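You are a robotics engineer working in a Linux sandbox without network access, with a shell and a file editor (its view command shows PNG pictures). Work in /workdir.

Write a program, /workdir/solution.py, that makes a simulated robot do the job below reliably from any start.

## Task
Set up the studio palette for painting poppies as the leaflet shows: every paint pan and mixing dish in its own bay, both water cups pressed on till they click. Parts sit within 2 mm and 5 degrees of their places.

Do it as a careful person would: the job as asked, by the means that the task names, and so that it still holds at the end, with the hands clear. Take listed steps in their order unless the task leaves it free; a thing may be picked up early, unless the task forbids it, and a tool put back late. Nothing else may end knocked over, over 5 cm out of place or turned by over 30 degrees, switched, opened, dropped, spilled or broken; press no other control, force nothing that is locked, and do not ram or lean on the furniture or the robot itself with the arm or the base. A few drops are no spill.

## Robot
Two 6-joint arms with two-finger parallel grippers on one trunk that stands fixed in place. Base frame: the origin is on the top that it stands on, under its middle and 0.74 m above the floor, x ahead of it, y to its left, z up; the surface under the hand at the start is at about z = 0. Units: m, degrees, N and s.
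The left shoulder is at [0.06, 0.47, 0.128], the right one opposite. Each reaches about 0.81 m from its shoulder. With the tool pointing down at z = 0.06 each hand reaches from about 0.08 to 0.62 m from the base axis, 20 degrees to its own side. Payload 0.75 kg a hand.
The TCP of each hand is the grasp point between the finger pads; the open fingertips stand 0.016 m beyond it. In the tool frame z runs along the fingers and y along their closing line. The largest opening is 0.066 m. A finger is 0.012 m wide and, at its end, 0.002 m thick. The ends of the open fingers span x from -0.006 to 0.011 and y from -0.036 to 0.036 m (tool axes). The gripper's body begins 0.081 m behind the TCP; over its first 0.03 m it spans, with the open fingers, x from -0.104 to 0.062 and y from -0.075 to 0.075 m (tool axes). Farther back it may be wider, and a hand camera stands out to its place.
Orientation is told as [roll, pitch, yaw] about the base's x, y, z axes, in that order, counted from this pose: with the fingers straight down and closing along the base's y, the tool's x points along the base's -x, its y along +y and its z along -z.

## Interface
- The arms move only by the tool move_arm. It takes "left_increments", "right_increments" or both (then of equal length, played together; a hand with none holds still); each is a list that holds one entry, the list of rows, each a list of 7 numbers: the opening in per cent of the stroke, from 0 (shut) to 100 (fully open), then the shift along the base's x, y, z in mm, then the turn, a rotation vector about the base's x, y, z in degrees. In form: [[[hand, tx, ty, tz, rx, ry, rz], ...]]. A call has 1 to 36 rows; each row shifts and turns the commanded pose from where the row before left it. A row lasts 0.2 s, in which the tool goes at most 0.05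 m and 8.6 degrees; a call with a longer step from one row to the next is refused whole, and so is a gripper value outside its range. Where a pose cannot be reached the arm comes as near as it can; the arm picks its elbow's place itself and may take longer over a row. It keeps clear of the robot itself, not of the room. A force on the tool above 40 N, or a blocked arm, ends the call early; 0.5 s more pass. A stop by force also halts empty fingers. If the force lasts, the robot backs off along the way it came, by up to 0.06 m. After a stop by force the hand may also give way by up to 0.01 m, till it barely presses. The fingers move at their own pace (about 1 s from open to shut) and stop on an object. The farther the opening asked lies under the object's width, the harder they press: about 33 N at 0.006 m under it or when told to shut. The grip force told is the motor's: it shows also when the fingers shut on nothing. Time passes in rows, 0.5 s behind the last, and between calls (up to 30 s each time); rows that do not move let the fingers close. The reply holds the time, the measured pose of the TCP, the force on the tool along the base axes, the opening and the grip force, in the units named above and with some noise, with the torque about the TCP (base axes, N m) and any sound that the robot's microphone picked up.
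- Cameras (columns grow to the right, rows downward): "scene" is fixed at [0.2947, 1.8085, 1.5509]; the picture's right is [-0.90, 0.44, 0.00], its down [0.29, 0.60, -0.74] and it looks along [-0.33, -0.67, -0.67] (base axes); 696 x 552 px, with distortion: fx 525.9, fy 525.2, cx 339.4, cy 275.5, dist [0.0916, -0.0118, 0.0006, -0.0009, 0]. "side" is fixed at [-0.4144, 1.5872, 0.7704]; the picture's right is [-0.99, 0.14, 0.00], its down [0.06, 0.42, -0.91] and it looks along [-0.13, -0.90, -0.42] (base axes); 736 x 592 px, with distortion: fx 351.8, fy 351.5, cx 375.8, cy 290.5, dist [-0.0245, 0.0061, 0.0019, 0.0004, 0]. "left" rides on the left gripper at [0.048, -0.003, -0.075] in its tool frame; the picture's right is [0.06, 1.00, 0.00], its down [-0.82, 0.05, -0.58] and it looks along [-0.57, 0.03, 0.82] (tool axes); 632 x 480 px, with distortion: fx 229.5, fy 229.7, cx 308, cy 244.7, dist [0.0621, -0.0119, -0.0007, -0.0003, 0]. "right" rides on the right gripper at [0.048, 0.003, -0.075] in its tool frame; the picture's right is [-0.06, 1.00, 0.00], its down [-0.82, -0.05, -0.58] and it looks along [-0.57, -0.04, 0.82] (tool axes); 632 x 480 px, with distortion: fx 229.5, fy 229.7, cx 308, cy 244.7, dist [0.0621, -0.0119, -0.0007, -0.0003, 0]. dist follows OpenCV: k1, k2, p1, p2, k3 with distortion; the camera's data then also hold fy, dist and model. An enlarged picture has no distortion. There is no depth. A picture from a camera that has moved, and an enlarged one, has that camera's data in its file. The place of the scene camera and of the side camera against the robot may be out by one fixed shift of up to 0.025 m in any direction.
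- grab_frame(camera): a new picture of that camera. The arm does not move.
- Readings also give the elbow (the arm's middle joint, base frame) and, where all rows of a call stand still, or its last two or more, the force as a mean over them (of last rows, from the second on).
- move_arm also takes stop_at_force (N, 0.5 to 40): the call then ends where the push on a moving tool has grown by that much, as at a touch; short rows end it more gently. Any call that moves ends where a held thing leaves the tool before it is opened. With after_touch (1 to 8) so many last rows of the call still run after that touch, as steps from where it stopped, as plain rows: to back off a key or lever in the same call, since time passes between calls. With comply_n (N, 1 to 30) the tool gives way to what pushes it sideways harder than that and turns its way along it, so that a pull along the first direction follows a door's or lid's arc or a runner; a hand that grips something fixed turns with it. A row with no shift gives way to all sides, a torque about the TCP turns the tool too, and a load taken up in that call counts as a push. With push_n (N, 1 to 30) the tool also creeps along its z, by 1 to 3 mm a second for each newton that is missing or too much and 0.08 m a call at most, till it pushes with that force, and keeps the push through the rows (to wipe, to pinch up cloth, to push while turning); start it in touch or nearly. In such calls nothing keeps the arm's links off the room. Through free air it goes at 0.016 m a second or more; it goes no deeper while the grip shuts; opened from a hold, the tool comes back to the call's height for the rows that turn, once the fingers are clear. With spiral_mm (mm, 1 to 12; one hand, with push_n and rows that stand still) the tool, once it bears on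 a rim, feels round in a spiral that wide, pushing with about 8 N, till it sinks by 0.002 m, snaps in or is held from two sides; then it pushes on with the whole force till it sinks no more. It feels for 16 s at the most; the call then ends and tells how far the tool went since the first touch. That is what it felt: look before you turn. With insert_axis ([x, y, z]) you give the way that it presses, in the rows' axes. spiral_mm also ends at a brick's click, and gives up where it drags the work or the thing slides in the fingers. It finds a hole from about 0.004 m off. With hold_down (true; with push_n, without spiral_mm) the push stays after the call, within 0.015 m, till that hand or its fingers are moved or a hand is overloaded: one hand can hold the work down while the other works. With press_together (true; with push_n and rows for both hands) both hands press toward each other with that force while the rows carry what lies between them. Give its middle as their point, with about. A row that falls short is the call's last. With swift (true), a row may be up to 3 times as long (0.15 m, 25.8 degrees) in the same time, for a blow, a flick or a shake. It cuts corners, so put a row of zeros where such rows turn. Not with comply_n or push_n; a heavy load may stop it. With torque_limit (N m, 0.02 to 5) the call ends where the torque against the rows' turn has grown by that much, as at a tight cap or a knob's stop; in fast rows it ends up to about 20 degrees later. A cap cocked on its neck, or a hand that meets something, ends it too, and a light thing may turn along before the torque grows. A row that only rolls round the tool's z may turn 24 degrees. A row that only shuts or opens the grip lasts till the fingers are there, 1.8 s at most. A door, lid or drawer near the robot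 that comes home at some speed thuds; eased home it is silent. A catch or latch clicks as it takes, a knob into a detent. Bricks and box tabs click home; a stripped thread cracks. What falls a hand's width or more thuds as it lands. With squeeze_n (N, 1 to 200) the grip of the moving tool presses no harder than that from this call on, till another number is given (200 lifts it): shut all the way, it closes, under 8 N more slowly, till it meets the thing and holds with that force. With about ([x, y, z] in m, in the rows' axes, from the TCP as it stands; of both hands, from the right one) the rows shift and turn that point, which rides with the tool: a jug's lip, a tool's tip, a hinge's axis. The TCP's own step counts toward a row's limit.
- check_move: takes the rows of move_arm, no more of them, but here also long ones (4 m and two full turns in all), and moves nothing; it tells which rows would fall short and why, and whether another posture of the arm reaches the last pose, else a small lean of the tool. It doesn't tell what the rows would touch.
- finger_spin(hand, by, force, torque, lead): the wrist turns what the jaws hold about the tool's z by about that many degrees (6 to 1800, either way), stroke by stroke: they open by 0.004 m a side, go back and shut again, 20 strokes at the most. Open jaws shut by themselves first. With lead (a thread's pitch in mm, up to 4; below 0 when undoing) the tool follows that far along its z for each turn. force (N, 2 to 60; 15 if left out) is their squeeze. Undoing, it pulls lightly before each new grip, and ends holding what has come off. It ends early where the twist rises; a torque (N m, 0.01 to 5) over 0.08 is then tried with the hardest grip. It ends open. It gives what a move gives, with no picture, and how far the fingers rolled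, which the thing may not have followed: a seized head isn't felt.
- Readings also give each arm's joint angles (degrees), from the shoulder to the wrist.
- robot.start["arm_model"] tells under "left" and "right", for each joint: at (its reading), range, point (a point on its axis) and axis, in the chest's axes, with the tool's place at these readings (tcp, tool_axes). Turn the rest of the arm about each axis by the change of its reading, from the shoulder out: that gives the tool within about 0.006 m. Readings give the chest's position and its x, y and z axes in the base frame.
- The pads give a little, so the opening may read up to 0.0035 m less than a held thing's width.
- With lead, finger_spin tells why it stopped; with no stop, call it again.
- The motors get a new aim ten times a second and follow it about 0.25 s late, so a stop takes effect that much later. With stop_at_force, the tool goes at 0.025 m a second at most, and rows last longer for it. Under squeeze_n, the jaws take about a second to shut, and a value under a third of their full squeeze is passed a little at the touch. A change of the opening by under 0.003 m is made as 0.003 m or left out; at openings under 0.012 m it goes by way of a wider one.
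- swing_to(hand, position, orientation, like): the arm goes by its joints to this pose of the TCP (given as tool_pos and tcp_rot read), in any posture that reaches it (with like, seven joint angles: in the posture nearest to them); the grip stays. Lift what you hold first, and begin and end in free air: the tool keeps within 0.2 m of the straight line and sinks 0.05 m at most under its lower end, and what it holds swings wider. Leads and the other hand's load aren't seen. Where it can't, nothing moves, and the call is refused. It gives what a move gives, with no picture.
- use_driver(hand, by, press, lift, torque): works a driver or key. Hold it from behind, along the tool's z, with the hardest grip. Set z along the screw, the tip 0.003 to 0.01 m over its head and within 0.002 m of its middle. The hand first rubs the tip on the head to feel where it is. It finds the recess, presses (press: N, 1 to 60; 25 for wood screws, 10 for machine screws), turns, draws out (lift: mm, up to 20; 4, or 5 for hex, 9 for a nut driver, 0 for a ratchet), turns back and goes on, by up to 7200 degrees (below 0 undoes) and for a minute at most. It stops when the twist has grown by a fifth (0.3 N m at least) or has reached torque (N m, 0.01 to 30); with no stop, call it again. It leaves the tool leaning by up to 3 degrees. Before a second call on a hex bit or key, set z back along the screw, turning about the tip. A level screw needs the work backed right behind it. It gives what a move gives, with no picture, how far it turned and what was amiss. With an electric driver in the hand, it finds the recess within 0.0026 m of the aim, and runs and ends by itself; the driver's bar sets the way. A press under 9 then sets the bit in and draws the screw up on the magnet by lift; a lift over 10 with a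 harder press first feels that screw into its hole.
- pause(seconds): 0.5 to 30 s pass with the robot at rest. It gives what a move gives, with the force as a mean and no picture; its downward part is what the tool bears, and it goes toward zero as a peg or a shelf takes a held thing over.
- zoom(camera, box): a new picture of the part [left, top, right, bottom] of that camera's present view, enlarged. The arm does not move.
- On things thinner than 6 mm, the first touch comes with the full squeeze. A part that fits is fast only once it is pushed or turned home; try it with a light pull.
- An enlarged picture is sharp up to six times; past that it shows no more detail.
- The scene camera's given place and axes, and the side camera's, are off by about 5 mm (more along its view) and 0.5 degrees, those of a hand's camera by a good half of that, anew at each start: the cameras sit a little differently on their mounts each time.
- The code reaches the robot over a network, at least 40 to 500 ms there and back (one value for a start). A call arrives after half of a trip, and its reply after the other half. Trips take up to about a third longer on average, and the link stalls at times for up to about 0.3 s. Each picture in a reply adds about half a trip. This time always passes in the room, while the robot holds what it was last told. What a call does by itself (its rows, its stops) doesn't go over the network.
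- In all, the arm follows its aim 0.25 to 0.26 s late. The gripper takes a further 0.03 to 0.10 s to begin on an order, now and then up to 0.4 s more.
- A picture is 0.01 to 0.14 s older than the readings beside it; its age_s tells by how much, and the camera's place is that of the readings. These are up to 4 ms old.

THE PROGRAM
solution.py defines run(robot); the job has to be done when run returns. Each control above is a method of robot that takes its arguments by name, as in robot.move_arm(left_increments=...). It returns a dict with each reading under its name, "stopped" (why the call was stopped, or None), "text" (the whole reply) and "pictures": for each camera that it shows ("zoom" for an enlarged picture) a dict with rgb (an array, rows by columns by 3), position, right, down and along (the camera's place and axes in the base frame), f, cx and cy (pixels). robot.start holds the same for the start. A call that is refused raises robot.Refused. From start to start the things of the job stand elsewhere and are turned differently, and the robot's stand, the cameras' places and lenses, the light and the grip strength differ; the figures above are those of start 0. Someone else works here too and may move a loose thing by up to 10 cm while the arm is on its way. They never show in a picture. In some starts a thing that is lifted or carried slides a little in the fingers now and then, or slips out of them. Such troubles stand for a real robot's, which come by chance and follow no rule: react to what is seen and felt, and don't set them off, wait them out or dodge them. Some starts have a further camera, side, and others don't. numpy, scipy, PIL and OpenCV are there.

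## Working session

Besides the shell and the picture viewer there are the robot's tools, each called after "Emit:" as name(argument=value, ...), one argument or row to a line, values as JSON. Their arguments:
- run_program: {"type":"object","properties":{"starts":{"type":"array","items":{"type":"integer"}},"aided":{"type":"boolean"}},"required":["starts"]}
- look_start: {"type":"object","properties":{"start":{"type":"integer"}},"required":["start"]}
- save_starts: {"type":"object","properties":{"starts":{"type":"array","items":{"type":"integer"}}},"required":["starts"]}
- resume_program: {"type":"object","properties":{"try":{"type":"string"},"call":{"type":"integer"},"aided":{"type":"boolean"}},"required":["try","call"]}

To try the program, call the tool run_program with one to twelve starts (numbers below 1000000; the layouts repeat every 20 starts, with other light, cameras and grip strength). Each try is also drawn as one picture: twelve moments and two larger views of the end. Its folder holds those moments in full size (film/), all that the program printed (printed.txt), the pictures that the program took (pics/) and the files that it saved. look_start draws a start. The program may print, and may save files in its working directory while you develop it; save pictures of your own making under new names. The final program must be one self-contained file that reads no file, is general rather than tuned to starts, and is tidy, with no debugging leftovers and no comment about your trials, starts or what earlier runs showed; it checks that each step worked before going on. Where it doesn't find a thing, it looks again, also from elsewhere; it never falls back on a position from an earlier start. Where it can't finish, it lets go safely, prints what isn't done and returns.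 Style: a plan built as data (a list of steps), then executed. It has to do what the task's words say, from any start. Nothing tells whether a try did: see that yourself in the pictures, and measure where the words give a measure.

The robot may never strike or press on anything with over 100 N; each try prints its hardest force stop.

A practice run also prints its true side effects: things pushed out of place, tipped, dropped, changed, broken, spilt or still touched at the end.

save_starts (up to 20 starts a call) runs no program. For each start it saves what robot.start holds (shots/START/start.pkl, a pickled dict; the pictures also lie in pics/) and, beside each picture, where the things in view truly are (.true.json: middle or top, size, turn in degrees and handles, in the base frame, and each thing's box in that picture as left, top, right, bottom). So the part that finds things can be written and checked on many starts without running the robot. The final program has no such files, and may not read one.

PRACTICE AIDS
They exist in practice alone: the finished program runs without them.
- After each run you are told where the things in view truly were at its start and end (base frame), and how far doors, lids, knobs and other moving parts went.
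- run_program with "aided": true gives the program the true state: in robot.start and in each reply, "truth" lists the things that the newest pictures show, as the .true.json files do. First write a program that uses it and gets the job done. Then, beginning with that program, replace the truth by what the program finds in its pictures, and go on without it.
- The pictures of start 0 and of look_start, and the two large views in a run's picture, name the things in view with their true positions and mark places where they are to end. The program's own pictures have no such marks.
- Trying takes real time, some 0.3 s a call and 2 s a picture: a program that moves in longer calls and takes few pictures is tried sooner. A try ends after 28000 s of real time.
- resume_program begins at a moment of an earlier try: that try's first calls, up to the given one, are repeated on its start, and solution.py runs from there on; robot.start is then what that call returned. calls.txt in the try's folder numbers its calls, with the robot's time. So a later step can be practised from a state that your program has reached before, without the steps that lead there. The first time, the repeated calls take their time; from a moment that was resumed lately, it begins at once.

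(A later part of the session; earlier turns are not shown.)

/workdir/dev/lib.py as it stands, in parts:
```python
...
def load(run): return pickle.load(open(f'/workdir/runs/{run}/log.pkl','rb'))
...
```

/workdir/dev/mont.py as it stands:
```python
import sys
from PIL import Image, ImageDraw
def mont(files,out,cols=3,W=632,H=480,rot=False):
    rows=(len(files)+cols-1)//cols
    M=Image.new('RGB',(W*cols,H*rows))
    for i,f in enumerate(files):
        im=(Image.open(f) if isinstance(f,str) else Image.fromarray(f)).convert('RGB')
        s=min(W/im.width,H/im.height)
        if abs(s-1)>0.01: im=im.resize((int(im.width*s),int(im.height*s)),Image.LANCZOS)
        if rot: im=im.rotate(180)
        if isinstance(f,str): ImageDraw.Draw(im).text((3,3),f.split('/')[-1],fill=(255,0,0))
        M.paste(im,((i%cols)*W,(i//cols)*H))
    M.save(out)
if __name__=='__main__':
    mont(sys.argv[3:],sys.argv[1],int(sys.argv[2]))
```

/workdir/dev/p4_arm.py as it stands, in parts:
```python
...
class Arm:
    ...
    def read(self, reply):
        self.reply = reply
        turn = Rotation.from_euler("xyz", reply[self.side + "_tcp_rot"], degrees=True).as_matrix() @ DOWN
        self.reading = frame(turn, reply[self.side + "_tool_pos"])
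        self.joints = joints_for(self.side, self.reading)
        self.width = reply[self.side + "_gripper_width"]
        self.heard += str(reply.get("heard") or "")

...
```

```bash
cd /workdir; cat dev/hooks.py dev/lib.py dev/x_restore.py dev/ed.py; ls dev runs | head -150
```

```text
# ---- development only
import resource, pickle, time, traceback, builtins
LOG = []; TRACE = []
np.set_printoptions(suppress=True, linewidth=200)
def fmt(x):
    if isinstance(x, (np.ndarray, list, tuple)) and len(x) and isinstance(x[0], (float, np.floating)): return '[' + ' '.join(f'{v:.1f}' for v in x) + ']'
    return f'{x:.2f}' if isinstance(x, (float, np.floating)) else str(x)
def trace(*a): TRACE.append(f'{S.get("robot").n if S.get("robot") else 0:4d} ' + ' '.join(map(fmt, a)))
def note(*a): trace(*a); print(TRACE[-1])
def mmdeg(M): return to_vector(M) / ([MM] * 3 + [DEG] * 3)
S = {}
class Logged:
    def __init__(s, robot):
        s._r = robot; s.start = robot.start; s.Refused = robot.Refused; s.truth = {}; s.n = 0; s.pics = 0; S['robot'] = s
        for t in robot.start.get('truth') or []: s.truth[t['name']] = t
    def __getattr__(s, name):
        def call(**k):
            r = getattr(s._r, name)(**k); s.n += 1; s.pics += len(r.get('pictures') or {}); s.last = r
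            LOG.append(dict(n=s.n, name=name, k=k, r={a: b for a, b in r.items() if a not in ('pictures', 'text')}))
            if r.get('stopped'): note('STOPPED', r['stopped'], np.array(r['left_force']), np.array(r['right_force']), r.get('heard'))
            if r.get('heard'): trace('heard', r['heard'])
            return r
        return call
def wrapm(cls, name, after):
    f = getattr(cls, name)
    def g(self, *a, **k):
        r = f(self, *a, **k); after(self, r, *a, **k); return r
    setattr(cls, name, g)
def wrapf(name, after):
    f = globals()[name]
    def g(*a, **k):
        r = f(*a, **k); after(r, *a, **k); return r
    globals()[name] = g
def _look(arm, v, box=None):
    r = S['robot'].last; p = dict(list(r['pictures'].values())[0]); ok, j = cv2.imencode('.png', p['rgb']); p['rgb'] = j.tobytes(); job = S['job']
    v.n = S['robot'].n; st = traceback.extract_stack(limit=7)
    LOG.append(dict(name='view', n=v.n, pic=p, zoom=box is not None, side=arm.side, pose=v.pose, tool=v.tool, joints=v.joints, tint=arm.tint, by=[f.name for f in st], truth=r.get('truth'),
                    palette=job.palette, parts=[(q.pose, q.seated) for q in job.parts], hold=job.hold and (job.hold.part.name, job.hold.inside), cal=(arm.base, arm.errors, arm.mount, arm.camera)))
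wrapm(Arm, 'look', _look)
def _fit(part, f, views, guesses, slack, reaches):
    view = views[0]
    trace('   fit', part.name, f.count, f.share, mmdeg(inverse(guesses[0]) @ f.pose)); LOG.append(dict(name='fit', n=getattr(view, 'n', 0), part=part.name, pose=f.pose, share=f.share, guesses=guesses, slack=slack))
wrapm(Part, 'fit', _fit)
def _bring(h, r, *poses, **k):
    trace('   bring', (inverse(poses[-1]) @ h.pose)[:3, 3] / MM, mmdeg(inverse(poses[-1]) @ h.pose)[3:], 'z', h.pose[2, 3] / MM - h.part.floor / MM, 'F', np.array(h.arm.reply[h.arm.side + '_force']))
wrapm(Hold, 'bring', _bring)
wrapm(Hold, '__init__', lambda h, r, *a: trace('  held', mmdeg(h.grip.tool @ h.inside), 'w', h.arm.width / MM))
_check = Hold.check
def __check(h):
    a = h.inside; _check(h)
    if a is not h.inside: note('  SLID', h.part.name, mmdeg(inverse(a) @ h.inside), 'w', h.arm.width / MM)
Hold.check = __check
wrapm(Arm, 'push', lambda a, r, load: trace('   load', load, a.pose[:3, 3] / MM, 'F', np.array(a.reply[a.side + '_force']), 'w', a.width / MM))
def _follow(a, r, path, rest=2, touching=False):
    e = a.pose[:3, 3] - a.tool(path[-1])[:3, 3]
    if touching and 'press' in [f.name for f in traceback.extract_stack(limit=5)]: trace('   touch', e / MM, a.pose[:3, 3] / MM, 'F', np.array(a.reply[a.side + '_force']), 'w', a.width / MM)
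    elif not touching and np.linalg.norm(e) > 4 * MM: trace('   MISS', a.side, e / MM, (a.joints - path[-1]) / DEG)
    elif not touching and S.get('all'): trace('     free', e / MM)
wrapm(Arm, 'follow', _follow)
wrapm(Arm, 'settle', lambda a, r, pose, *b: trace('   settle', r, (a.pose - pose)[:3, 3] / MM))
S['all'] = False
wrapm(Arm, 'calibrate', lambda a, r, sights, pal: len(sights) > 4 and trace('cal', a.side, len(sights), r[1], a.errors / DEG, mmdeg(r[0])))
wrapf('choose_grip', lambda r, part, *a: trace('grip', part.name, r[0].arm.side, r[0].tilt, r[0].width / MM, r[0].plain, mmdeg(r[1])))
_track = track
def track(sights, pose, slack, reaches):
    f = _track(sights, pose, slack, reaches)
    if traceback.extract_stack(limit=2)[0].name in ('watch_palette',): trace('   palette', f.count, f.share, mmdeg(inverse(pose) @ f.pose))
    return f
wrapm(Job, 'find_parts', lambda job, r, views, parts: trace('found', sum(p.sure for p in parts), 'of', len(parts), 'in', len(views), [p.name for p in parts if not p.sure]))
wrapm(Job, 'chart', lambda job, r, views: LOG.append(dict(name='fixed', fixed=job.fixed.astype(np.float16), palette=job.palette, parts=[q.pose for q in job.parts])))
_init = Job.__init__
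def __init(self, robot): S['job'] = self; _init(self, robot)
Job.__init__ = __init
_trouble = Trouble.__init__
def __trouble(self, text): _trouble(self, text); trace('TROUBLE', text)
Trouble.__init__ = __trouble
_run = run
def run(robot):
    robot = Logged(robot); t0 = time.time()
    try: _run(robot)
    except Exception: note(traceback.format_exc()[-900:])
    finally:
        note('END seated', sum(p.seated for p in S['job'].parts), 'pics', robot.pics, 't', robot.last.get('t'), 'real', time.time() - t0, 'MB', resource.getrusage(resource.RUSAGE_SELF).ru_maxrss // 1000, 'cpu', time.process_time())
        pickle.dump(LOG, open('log.pkl', 'wb')); open('trace.txt', 'w').write('\n'.join(TRACE) + '\n')
import sys,pickle,time,json,glob,os
exec(''.join(open(f).read() for f in sorted(glob.glob('/workdir/dev/p[0-9]_*.py'))))
np.set_printoptions(suppress=True,linewidth=250,precision=2)
sys.path.insert(0,'/workdir/dev')
from mont import mont
ALL=pickle.load(open('/workdir/dev/layouts.pkl','rb'))
def load(run): return pickle.load(open(f'/workdir/runs/{run}/log.pkl','rb'))
def tpose(n,name):
    t=[t for t in ALL[n%20] if t['name'].startswith(name)][0]; return level(*t['centre'][:2],t['yaw']*DEG)
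def mmdeg(M): return to_vector(M)/([MM]*3+[DEG]*3)
def shots(run):
    L=load(run); out=[]
    for i,e in enumerate(L):
        if e['name']=='note' and 'view' in e:
            k=i
            while 'pictures' not in L[k].get('r',{}) or not L[k]['r']['pictures']: k-=1
            v=View(list(L[k]['r']['pictures'].values())[0]); v.pose=e['view']; v.tool=e.get('tool'); e=dict(e); e['v']=v; e['run']=run; out.append(e)
    return out
def survey_views(run,kinds=('calib','survey')):
    L=load(run); cal={e['cal'][0]:e['cal'] for e in L if 'cal' in e}; pal=[e['pal'] for e in L if 'cal' in e][-1]; out=[]
    for e in shots(run):
        if e['what'] in kinds:
            s,base,err,mount,cam=cal[e['side']]; v=e['v']
            if 'joints' in e: v.tool=base@tool_at(s,e['joints']+err); v.pose=v.tool@cam@mount
            out.append(v)
    return out,pal
RUNS12=[f'012_start{n}' for n in (0,2,3,7,9,11,16,19)]
def prepared(run):
    V,pal=survey_views(run); L=load(run); sides=[e['side'] for e in shots(run) if e['what'] in('calib','survey')]
    for s in set(sides):
        W=[v for v,t in zip(V,sides) if t==s]; tint=table_tint(W)
        for v in W: v.tint=tint
    n=int(run.split('start')[1]); g=pal@inverse(tpose(n,'studio'))
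    return V,pal,[(t['name'],g@level(*t['centre'][:2],t['yaw']*DEG)) for t in ALL[n%20]]
def picture(ch): return np.ascontiguousarray((np.exp(ch.colour)*150*ch.valid[...,None]).clip(0,255).astype(np.uint8).transpose(1,0,2)[::-1,::-1])

def moves(run):
    """per side: list of (n, commanded joints per row, measured joints at the end, force)"""
    L=load(run); aim={}; out={'left':[],'right':[]}
    def reading(r,s): return frame(Rotation.from_euler('xyz',r[s+'_tcp_rot'],degrees=True).as_matrix()@DOWN,r[s+'_tool_pos'])
    for e in L:
        if e['name']=='swing_to':
            s=e['k']['hand']; aim[s]=frame(Rotation.from_euler('xyz',e['k']['orientation'],degrees=True).as_matrix()@DOWN,e['k']['position']); out[s].append((e['n'],np.array([joints_for(s,aim[s])]),joints_for(s,reading(e['r'],s)),e['r'][s+'_force'],e['r']['t']))
        if e['name']=='move_arm':
            s='left' if 'left_increments' in e['k'] else 'right'; Q=[]
            for row in e['k'][s+'_increments'][0]:
                aim[s]=frame(Rotation.from_rotvec(row[4:],degrees=True).as_matrix()@aim[s][:3,:3],aim[s][:3,3]+np.array(row[1:4])*MM); Q.append(joints_for(s,aim[s]))
            out[s].append((e['n'],np.array(Q),joints_for(s,reading(e['r'],s)),e['r'][s+'_force'],e['r']['t']))
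            if e['r']['stopped']: aim[s]=reading(e['r'],s)
    return out

def scatter(x,y,c=None,title='',W=320,H=260,lines=False):
    x,y=np.asarray(x,float),np.asarray(y,float); im=np.full((H,W,3),255,np.uint8)
    x0,x1,y0,y1=x.min(),x.max()+1e-9,min(y.min(),0),max(y.max(),0)+1e-9
    P=lambda a,b:(int(40+(a-x0)/(x1-x0)*(W-50)),int(H-20-(b-y0)/(y1-y0)*(H-45)))
    cv2.line(im,P(x0,0),P(x1,0),(150,150,150))
    for i in range(len(x)):
        k=0 if c is None else c[i]; cv2.circle(im,P(x[i],y[i]),3,(220,0,0) if k>.3 else (0,0,220) if k<-.3 else (120,120,120),-1)
        if lines and i: cv2.line(im,P(x[i-1],y[i-1]),P(x[i],y[i]),(180,180,180))
    T=lambda s,p:cv2.putText(im,s,p,cv2.FONT_HERSHEY_SIMPLEX,.4,(0,0,0),1,cv2.LINE_AA)
    T(title,(45,12)); T(f'{y1:.2f}',(0,28)); T(f'{y0:.2f}',(0,H-20)); T(f'{x0:.2f}',(35,H-5)); T(f'{x1:.2f}',(W-45,H-5))
    return im

def views_of(run):
    out={}
    for e in load(run):
        if e['name']=='view':
            p=dict(e['pic']); p['rgb']=cv2.imdecode(np.frombuffer(p['rgb'],np.uint8),1); v=View(p,masked=not e['zoom'])
            v.pose,v.tool,v.joints,v.tint,v.e=e['pose'],e['tool'],e['joints'],e['tint'],e; out[e['n']]=v
    return out
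def view_of(L,n):
    e=[e for e in L if e['name']=='view' and e['n']==n][0]
    p=dict(e['pic']); p['rgb']=cv2.imdecode(np.frombuffer(p['rgb'],np.uint8),1); v=View(p,masked=not e['zoom'])
    v.pose,v.tool,v.joints,v.tint,v.e=e['pose'],e['tool'],e['joints'],e['tint'],e; return v
def show(run,ns,path='v/a.png',cols=3,W=520,H=395,marks=True):
    L=load(run); ims=[]; P={p.name:p for p in leaflet_parts()}
    for n in ns:
        v=view_of(L,n); im=np.ascontiguousarray(v.rgb.astype(np.uint8))
        for f,c in zip([e for e in L if e['name']=='fit' and e['n']==n],((0,255,0),(255,0,255),(0,255,255))):
            for u in v.pixels(apply(f['pose'],P[f['part']].rim.points))[::2] if marks else []: cv2.circle(im,(int(u[0]*8),int(u[1]*8)),8,c,-1,cv2.LINE_AA,3)
        cv2.putText(im,f'{run} {n} {v.e["by"][-4]}',(5,18),cv2.FONT_HERSHEY_SIMPLEX,.6,(255,255,0),2); ims.append(im)
    mont(ims,path,cols,W=W,H=H)
def restore(robot, run, n):
    L = pickle.load(open(f'/workdir/runs/{run}/log.pkl', 'rb'))
    r = robot.pause(seconds=0.5); robot.start = dict(r, pictures={s: robot.grab_frame(camera=s)['pictures'][s] for s in ('left', 'right')}); job = Job(robot)
    for e in L:
        if e['name'] == 'fixed': job.fixed = e['fixed'].astype(np.float32)
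        if e['name'] == 'view' and e['n'] <= n:
            for arm in job.arms:
                if arm.side == e['side']: arm.base, arm.errors, arm.mount, arm.camera = e['cal']; arm.tint = e['tint']; job.busy = arm
            job.palette = e['palette']
            for p, (pose, seated) in zip(job.parts, e['parts']): p.pose, p.seated, p.sure = pose, seated, pose is not None
    for arm in job.arms: arm.opening = arm.width; arm.swing(arm.reading)
    return job
def tell(robot, word): return [(t['centre'], t['tilt']) for t in robot.last.get('truth') or [] if word in t['name']]
def extra(r): return [l for l in r['text'].split('\n') if not l.startswith(('left', 'right', 'chest', 't:'))]
def sub(path, old, new, count=1):
    path='/workdir/dev/'+path; s=open(path).read(); assert old in s, (path, old); open(path,'w').write(s.replace(old,new,count))
def cut(path, a, b, new):
    path='/workdir/dev/'+path; s=open(path).read(); i=s.index(a); j=s.index(b,i+1) if b else len(s); open(path,'w').write(s[:i]+new+s[j:])
dev:
005_start11.pkl
005_start6.pkl
005_start8.pkl
an2.py
an3.py
an4.py
an5.py
an6.py
base0.py
build.sh
cal2.py
cal_pal.py
charts.pkl
cups.py
e1.py
e10.py
e2.py
e3.py
e4.py
e5.py
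e6.py
e7.py
e8.py
e9.py
ecommon.py
ed.py
fixed.pkl
fric.pkl
hooks.py
laymap.py
layouts.pkl
lib.py
logwrap.py
mont.py
offline.py
p1_geom.py
p2_vision.py
p3_things.py
p4_arm.py
p5_chart.py
p6_plan.py
p7_job.py
p8_run.py
palviews.pkl
sights_005_start11.pkl
sights_005_start6.pkl
sights_005_start8.pkl
sights_008_start8.pkl
t1.py
t10.py
t11.py
t12.py
t13.py
t14.py
t15.py
t16.py
t17.py
t18.py
t19.py
t2.py
t20.py
t21.py
t22.py
t23.py
t24.py
t25.py
t26.py
t27.py
t28.py
t29.py
t3.py
t4.py
t5.py
t6.py
t7.py
t8.py
t9.py
vis0.py
x_cups.py
x_press.py
x_restore.py

runs:
002_start2
003_start0
004_start6
005_start11
005_start6
005_start8
006_start11
006_start6
006_start8
007_start11
007_start8
008_start8
009_start6
009_start8
010_start12
010_start13
010_start15
011_start8
011_start9
012_start0
012_start11
012_start16
012_start19
012_start2
012_start3
012_start7
012_start9
013_start7
014_start6
014_start8
015_start8
016_start3
016_start6
016_start8
017_start3
017_start6
017_start8
018_start10
018_start3
018_start6
018_start8
019_start1
019_start3
019_start4
019_start6
020_start20
020_start24
020_start37
020_start39
021_start4
022_start4
023_start4
```

```bash
cd /workdir; ls runs/020_start20 runs/020_start37; cat runs/020_start37/printed.txt; grep -n -E "grip|TROUBLE|MISS|STOP" runs/020_start37/trace.txt | tail -50
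```

```text
runs/020_start20:
calls.txt
film
film.png
log.pkl
pics
printed.txt
solution.py
trace.txt

runs/020_start37:
calls.txt
film
film.png
log.pkl
pics
printed.txt
solution.py
trace.txt
Trouble: the fingers did not get down beside the ultramarine pan
Trouble: the fingers did not get down beside the ultramarine pan
Trouble: the fingers did not get down beside the ultramarine pan
Trouble: the fingers did not get down beside the ultramarine pan
Trouble: the fingers did not get down beside the ultramarine pan
Trouble: the fingers did not get down beside the ultramarine pan
Not done: put the ultramarine pan in its place; put the turquoise pan in its place; put the sap green pan in its place; put the violet pan in its place; put the plain dish in its place; put the divided dish in its place; put the first water cup in its place; press the first water cup till it clicks; put the second water cup in its place; press the second water cup till it clicks
 370 END seated 6 pics 108 t 719.10 real 540.32 MB 531 cpu 74.98
211: 307    MISS right [2.0 -2.8 7.3] [-0.1 -1.7 -0.8 -0.8 1.3 1.3]
212: 308    MISS right [0.3 0.4 4.7] [0.3 -1.3 -0.2 -0.3 0.8 1.4]
213: 309    MISS right [0.4 -0.8 4.6] [-0.4 -1.3 -0.1 -0.0 0.7 1.4]
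214: 310    MISS right [-0.2 -0.1 4.6] [-0.3 -1.4 0.0 0.0 0.8 1.5]
215: 311    MISS right [-0.4 -0.9 4.1] [-0.2 -1.2 -0.1 -0.3 0.8 0.9]
216: 312    MISS right [-0.3 0.2 4.3] [0.2 -1.2 -0.1 -0.3 0.8 0.9]
217: 313    MISS right [0.5 -1.7 4.2] [-0.3 -1.3 -0.2 -0.4 0.6 0.9]
219: 314    MISS right [1.0 -1.8 8.0] [-0.0 -2.2 -0.5 -0.9 1.5 1.8]
220: 315    MISS right [0.9 -1.8 7.2] [-0.1 -2.1 -0.4 -0.8 1.2 1.7]
221: 316    MISS right [0.7 -1.7 7.1] [-0.1 -2.1 -0.3 -0.8 1.2 1.7]
222: 317    MISS right [0.7 -1.4 6.9] [0.0 -2.1 -0.3 -0.7 1.1 1.7]
224: 318    MISS right [0.5 -1.2 6.4] [0.0 -2.0 -0.2 -0.7 1.0 1.6]
226: 318 TROUBLE the fingers did not get down beside the ultramarine pan
227: 319    MISS right [10.8 -7.6 8.4] [0.0 -0.7 -2.2 -0.7 -0.1 1.7]
228: 320    MISS right [12.5 -2.5 5.1] [-0.3 3.3 -4.4 -0.4 2.8 -1.2]
229: 322    MISS right [6.0 -7.4 4.9] [-1.7 1.6 -2.0 -0.8 2.2 -2.7]
230: 324    MISS right [5.5 -8.1 3.1] [-3.2 1.0 -1.1 -0.3 1.0 -5.3]
231: 326    MISS right [12.2 -5.7 2.4] [0.7 4.1 -2.7 -0.3 0.4 -0.4]
232: 328    MISS right [14.6 -4.9 4.5] [0.7 3.6 -4.2 -0.8 1.7 -0.6]
234: 329 grip ultramarine pan right 30 36.00 True [222.0 -456.0 0.0 0.0 0.0 102.0]
235: 330    MISS right [5.7 -4.6 4.8] [-0.5 -0.6 -1.0 -0.1 0.0 0.9]
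237: 332    MISS right [2.4 -3.0 6.3] [-0.2 -1.7 -0.5 -0.6 0.8 1.4]
238: 333    MISS right [1.5 -1.7 4.1] [-0.0 -1.4 -0.2 -0.4 0.3 1.2]
239: 334    MISS right [1.7 -1.2 3.6] [0.2 -1.4 -0.1 -0.3 -0.0 1.2]
240: 335    MISS right [1.2 -1.9 3.4] [-0.3 -1.4 -0.0 -0.2 0.1 1.3]
241: 337    MISS right [7.3 -2.3 6.3] [0.1 -1.2 -1.0 0.2 0.3 1.0]
242: 338    MISS right [3.1 -4.2 3.7] [-0.3 -1.1 -0.5 -0.6 0.1 0.9]
244: 339    MISS right [1.7 -3.2 6.5] [-0.2 -2.1 -0.4 -0.9 0.8 1.8]
245: 340    MISS right [1.5 -3.2 5.8] [-0.2 -1.9 -0.3 -0.8 0.7 1.6]
246: 341    MISS right [1.4 -3.1 5.7] [-0.2 -1.9 -0.3 -0.8 0.7 1.6]
247: 342    MISS right [1.3 -3.0 5.7] [-0.2 -1.8 -0.3 -0.9 0.7 1.7]
249: 343    MISS right [1.2 -2.9 5.2] [-0.1 -1.8 -0.3 -0.8 0.6 1.6]
251: 343 TROUBLE the fingers did not get down beside the ultramarine pan
252: 344    MISS right [13.6 -8.9 10.5] [-0.3 -0.7 -2.6 -0.4 -0.1 1.7]
253: 345    MISS right [13.6 -5.9 5.2] [-0.9 3.8 -4.8 -0.6 3.3 -1.9]
254: 347    MISS right [5.4 -8.8 3.7] [-2.0 1.4 -1.7 -0.7 2.0 -3.4]
255: 349    MISS right [7.2 -9.5 1.5] [-3.9 1.1 -0.9 -0.3 0.6 -6.3]
256: 351    MISS right [12.3 -7.4 1.5] [0.1 4.5 -2.7 -0.2 0.5 -1.2]
257: 353    MISS right [17.2 -4.8 5.1] [0.7 4.2 -4.9 -0.5 2.0 -1.1]
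259: 354 grip ultramarine pan right 30 36.00 True [222.0 -456.0 0.0 0.0 0.0 102.0]
260: 355    MISS right [7.2 -5.4 3.5] [-0.8 -0.1 -1.1 0.1 -0.3 1.0]
262: 357    MISS right [2.7 -5.1 5.2] [-0.6 -1.6 -0.5 -0.8 0.4 1.5]
264: 364    MISS right [2.8 -3.4 6.3] [0.0 -1.9 -0.5 -0.9 0.7 2.1]
265: 365    MISS right [2.6 -3.3 5.6] [-0.1 -1.7 -0.5 -0.8 0.6 1.9]
266: 366    MISS right [2.5 -3.3 5.5] [-0.1 -1.7 -0.5 -0.8 0.5 1.9]
267: 367    MISS right [2.2 -3.0 4.8] [0.0 -1.5 -0.4 -0.8 0.4 1.3]
269: 368    MISS right [2.1 -3.0 4.0] [-0.0 -1.3 -0.4 -0.7 0.3 1.3]
271: 368 TROUBLE the fingers did not get down beside the ultramarine pan
272: 369    MISS right [17.0 -7.9 11.0] [-0.0 -0.3 -2.9 0.2 -0.4 1.5]
273: 370    MISS right [19.0 -3.2 3.4] [-1.2 5.2 -5.8 0.3 3.0 -2.8]
```

View /workdir/runs/020_start20/film.png

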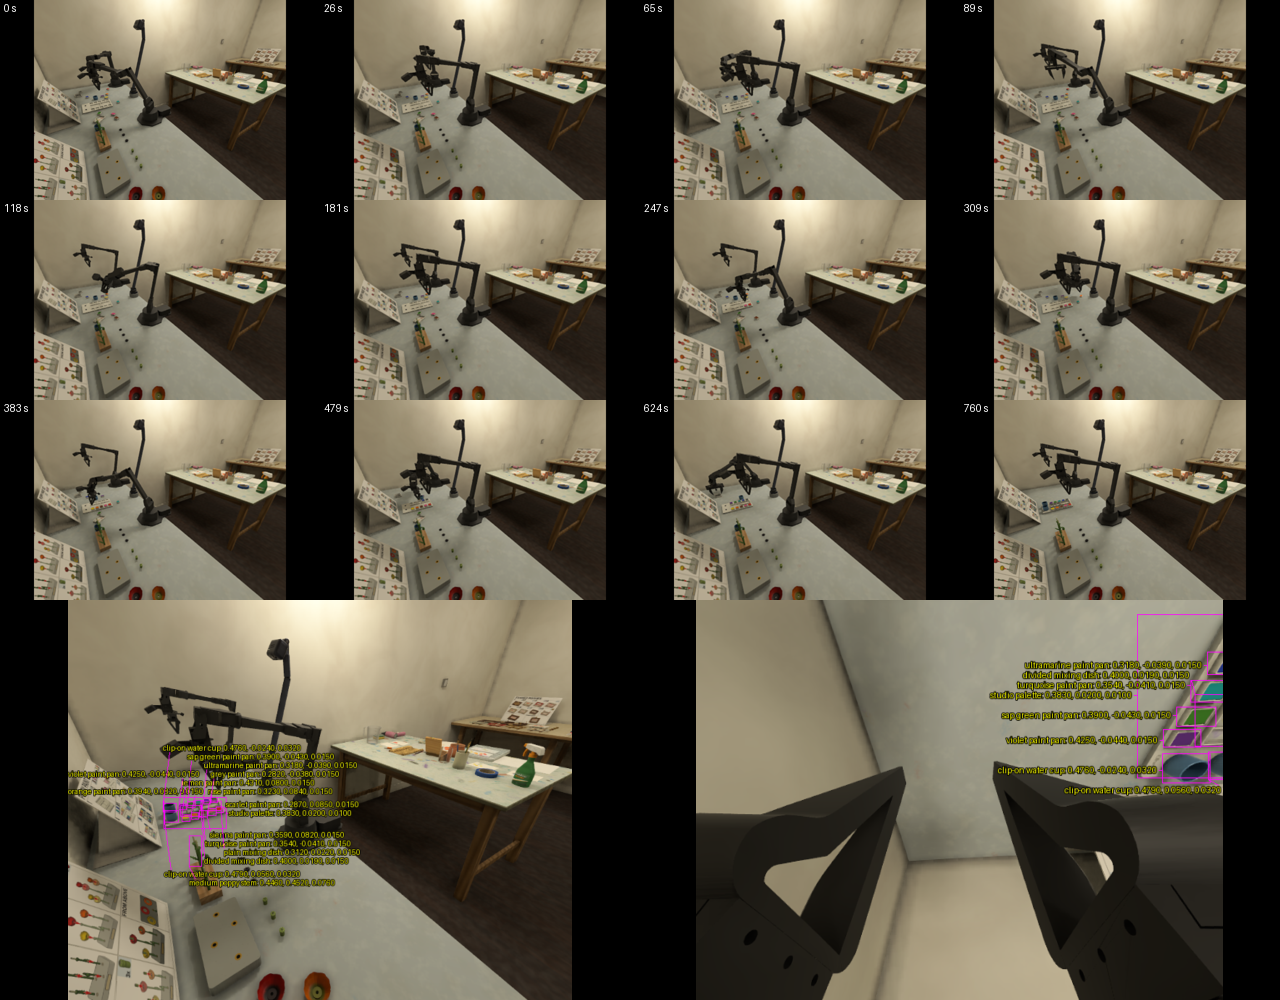

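```bash
cd /workdir; cat dev/x_press.py; python3 - <<'E'
exec(open('dev/lib.py').read())
import collections
for run in sorted(glob.glob('runs/0[12]*')):
    run=run[5:]
    if int(run[:3])<16: continue
    L=load(run); c=collections.Counter()
    for e in L:
        if 'r' in e:
            for k,v in e['r'].items():
                if 'reach' in k: c[(k,str(v)[:110])]+=1
    if c: print(run, list(c.items())[:4], sum(c.values()))
E
```

```text
def _run(robot):
    job = restore(robot, '019_start4', 94); cup = job.parts[12]; cup.seated = True; cup.pose = cup.seat(job.palette); arm = job.busy
    grip = Grip(arm, cup, 0, 10); pose = efforts(cup, cup.seat(job.palette), [grip], job.relief(cup))[grip][1]
    arm.opening = grip.opening; job.travel(arm, grip.over(pose, HOVER))
    fit = cup.find(arm.look_at(cup.top(pose), cup.radius + 0.02), pose); note('before', tell(robot, 'cup'))
    p = fit.pose; arm.line(grip.over(p, 0.028), step=0.012); arm.settle(grip.over(p, 0.028), MM, 2 * MM); arm.line(grip.over(p, 0), step=0.005); arm.settle(grip.over(p, 0), 1.2 * MM, 2 * MM)
    arm.fingers(0, squeeze_n=200); z0 = arm.pose; note('grip', arm.reply['left_grasp_force'], arm.width / MM)
    try:
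        for load in (8, 13, 18, 21, 24, 27, 30, 32, 34):
            arm.push(load); note('load', load, (arm.pose - z0)[:3, 3] / MM, np.array(arm.reply['left_force']), tell(robot, 'cup')[0], arm.heard)
        arm.push(0)
    except Trouble: note('stop', arm.heard, tell(robot, 'cup'))
    arm.fingers(0.05); job.rise(0.12); note('after', tell(robot, 'cup'))
    arm = job.arms[0]; sh = SHOULDER['right']
    def rows(poses):
        out, last = [], arm.aim
        for p in poses:
            out.append([70, *((p - last)[:3, 3] / MM).tolist(), *Rotation.from_matrix(p[:3, :3] @ last[:3, :3].T).as_rotvec(degrees=True).tolist()]); last = p
        return [out]
    for bearing in (5, 70):
      for yaw in (0, 45, 90, 130, 160):
        res = []
        for tilt in (-24, 0, 18, 30):
            R = facing((bearing + yaw) * DEG, tilt * DEG); ds = np.arange(0.27, 0.09, -0.006)
            poses = [frame(facing((bearing + yaw / 2) * DEG), [*(sh + rz(bearing * DEG) @ [0.3, 0, 0])[:2], 0.15])] + [frame(R, [*(sh + rz(bearing * DEG) @ [d, 0, 0])[:2], 0.025]) for d in ds]
            r = robot.check_move(right_increments=rows(poses)); t = r.get('right hand would fall short')
            import re
            k = int(re.search(r'\d+', t).group()) if t else None
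            res.append(f'{tilt}: {ds[k - 2] if k else 0:.3f} {(re.search(r": ([^;]*)", t).group(1)[-12:]) if t else ""}')
        note(bearing, yaw, ' | '.join(res))
    note(r['text'])Traceback (most recent call last):
  File "<stdin>", line 6, in <module>
  File "<string>", line 7, in load
FileNotFoundError: [Errno 2] No such file or directory: '/workdir/runs/016_start8/log.pkl'
```

```bash
cd /workdir; python3 - <<'E'
exec(open('dev/lib.py').read())
import collections
for run in sorted(glob.glob('runs/0[12]*/log.pkl')):
    run=run[5:-8]
    if int(run[:3])<16: continue
    L=load(run); c=collections.Counter(); ns=[]
    for e in L:
        if 'r' in e:
            for k,v in e['r'].items():
                if 'reach' in k: c[(k,str(v)[:110])]+=1; ns.append(e['n'])
    if c: print(run, list(c.items())[:3], ns)
E
cat runs/023_start4/printed.txt | head -30 | cut -c1-200
```

```text
020_start37 [(('right hand out of reach, approached as far as the arm can', "row 3 (row 3: the arm would meet the robot's body; short by 0.005 m and 0.0 degrees)"), 1), (('right hand out of reach, approached as far as the arm can', "row 1 (row 1: the arm would meet the robot's body; short by 0.004 m and 1.0 degrees)"), 1)] [239, 265]
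   7 before [([0.431, 0.017, 0.033], 0), ([0.105, -0.181, 0.019], 0)]
  12 grip 32.60 40.30
  13 load 8 [0.0 0.0 -0.3] [5.6 -6.9 13.9] ([0.431, 0.018, 0.033], 0) 
  14 load 13 [0.0 0.0 -0.5] [-0.1 0.3 16.6] ([0.431, 0.018, 0.033], 0) 
  15 load 18 [0.2 -0.0 -0.5] [7.3 -8.6 24.0] ([0.431, 0.018, 0.033], 0) 
  16 load 21 [-0.5 0.7 -1.6] [-7.2 6.9 21.2] ([0.43, 0.018, 0.033], 2) 
  17 load 24 [-0.8 0.6 -3.7] [-3.9 4.2 25.2] ([0.431, 0.017, 0.032], 0) snap
  18 load 27 [-0.7 0.6 -3.8] [-8.3 8.2 27.7] ([0.431, 0.017, 0.032], 0) snap
  19 load 30 [-0.7 0.7 -4.0] [0.5 -1.7 34.0] ([0.431, 0.017, 0.032], 0) snap
  20 load 32 [-0.9 1.0 -5.3] [-8.3 8.8 31.8] ([0.431, 0.017, 0.032], 0) snap
  21 load 34 [-1.0 1.0 -5.7] [-11.7 13.0 33.4] ([0.431, 0.017, 0.032], 0) snap
  24 after [([0.431, 0.017, 0.032], 0), ([0.105, -0.181, 0.019], 0)]
  28 5 0 -24: 0.114 robot's body | 0: 0.132 robot's body | 18: 0.186 robot's body | 30: 0.198 robot's body
  32 5 45 -24: 0.150 robot's body | 0: 0.168 robot's body | 18: 0.174 robot's body | 30: 0.198 robot's body
  36 5 90 -24: 0.174 robot's body | 0: 0.168 robot's body | 18: 0.162 robot's body | 30: 0.174 robot's body
  40 5 130 -24: 0.186 robot's body | 0: 0.162 robot's body | 18: 0.156 robot's body | 30: 0.150 robot's body
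  44 5 160 -24: 0.252 robot's body | 0: 0.144 robot's body | 18: 0.132 robot's body | 30: 0.126 robot's body
  48 70 0 -24: 0.114 robot's body | 0: 0.132 robot's body | 18: 0.180 robot's body | 30: 0.198 robot's body
  52 70 45 -24: 0.144 robot's body | 0: 0.156 robot's body | 18: 0.168 robot's body | 30: 0.186 robot's body
  56 70 90 -24: 0.168 robot's body | 0: 0.162 robot's body | 18: 0.162 robot's body | 30: 0.174 robot's body
  60 70 130 -24: 0.186 robot's body | 0: 0.168 robot's body | 18: 0.156 robot's body | 30: 0.144 robot's body
  64 70 160 -24: 0.246 robot's body | 0: 0.144 robot's body | 18: 0.126 robot's body | 30: 0.120 robot's body
  64 right hand would fall short: row 27, 28, 29, 30, 31, 32 (row 27: the arm would meet the robot's body; short by 0.008 m and 0.0 degrees; no clear posture reaches the last pose from here)
  64 END seated 1 pics 3 t None real 39.85 MB 159 cpu 1.15
```

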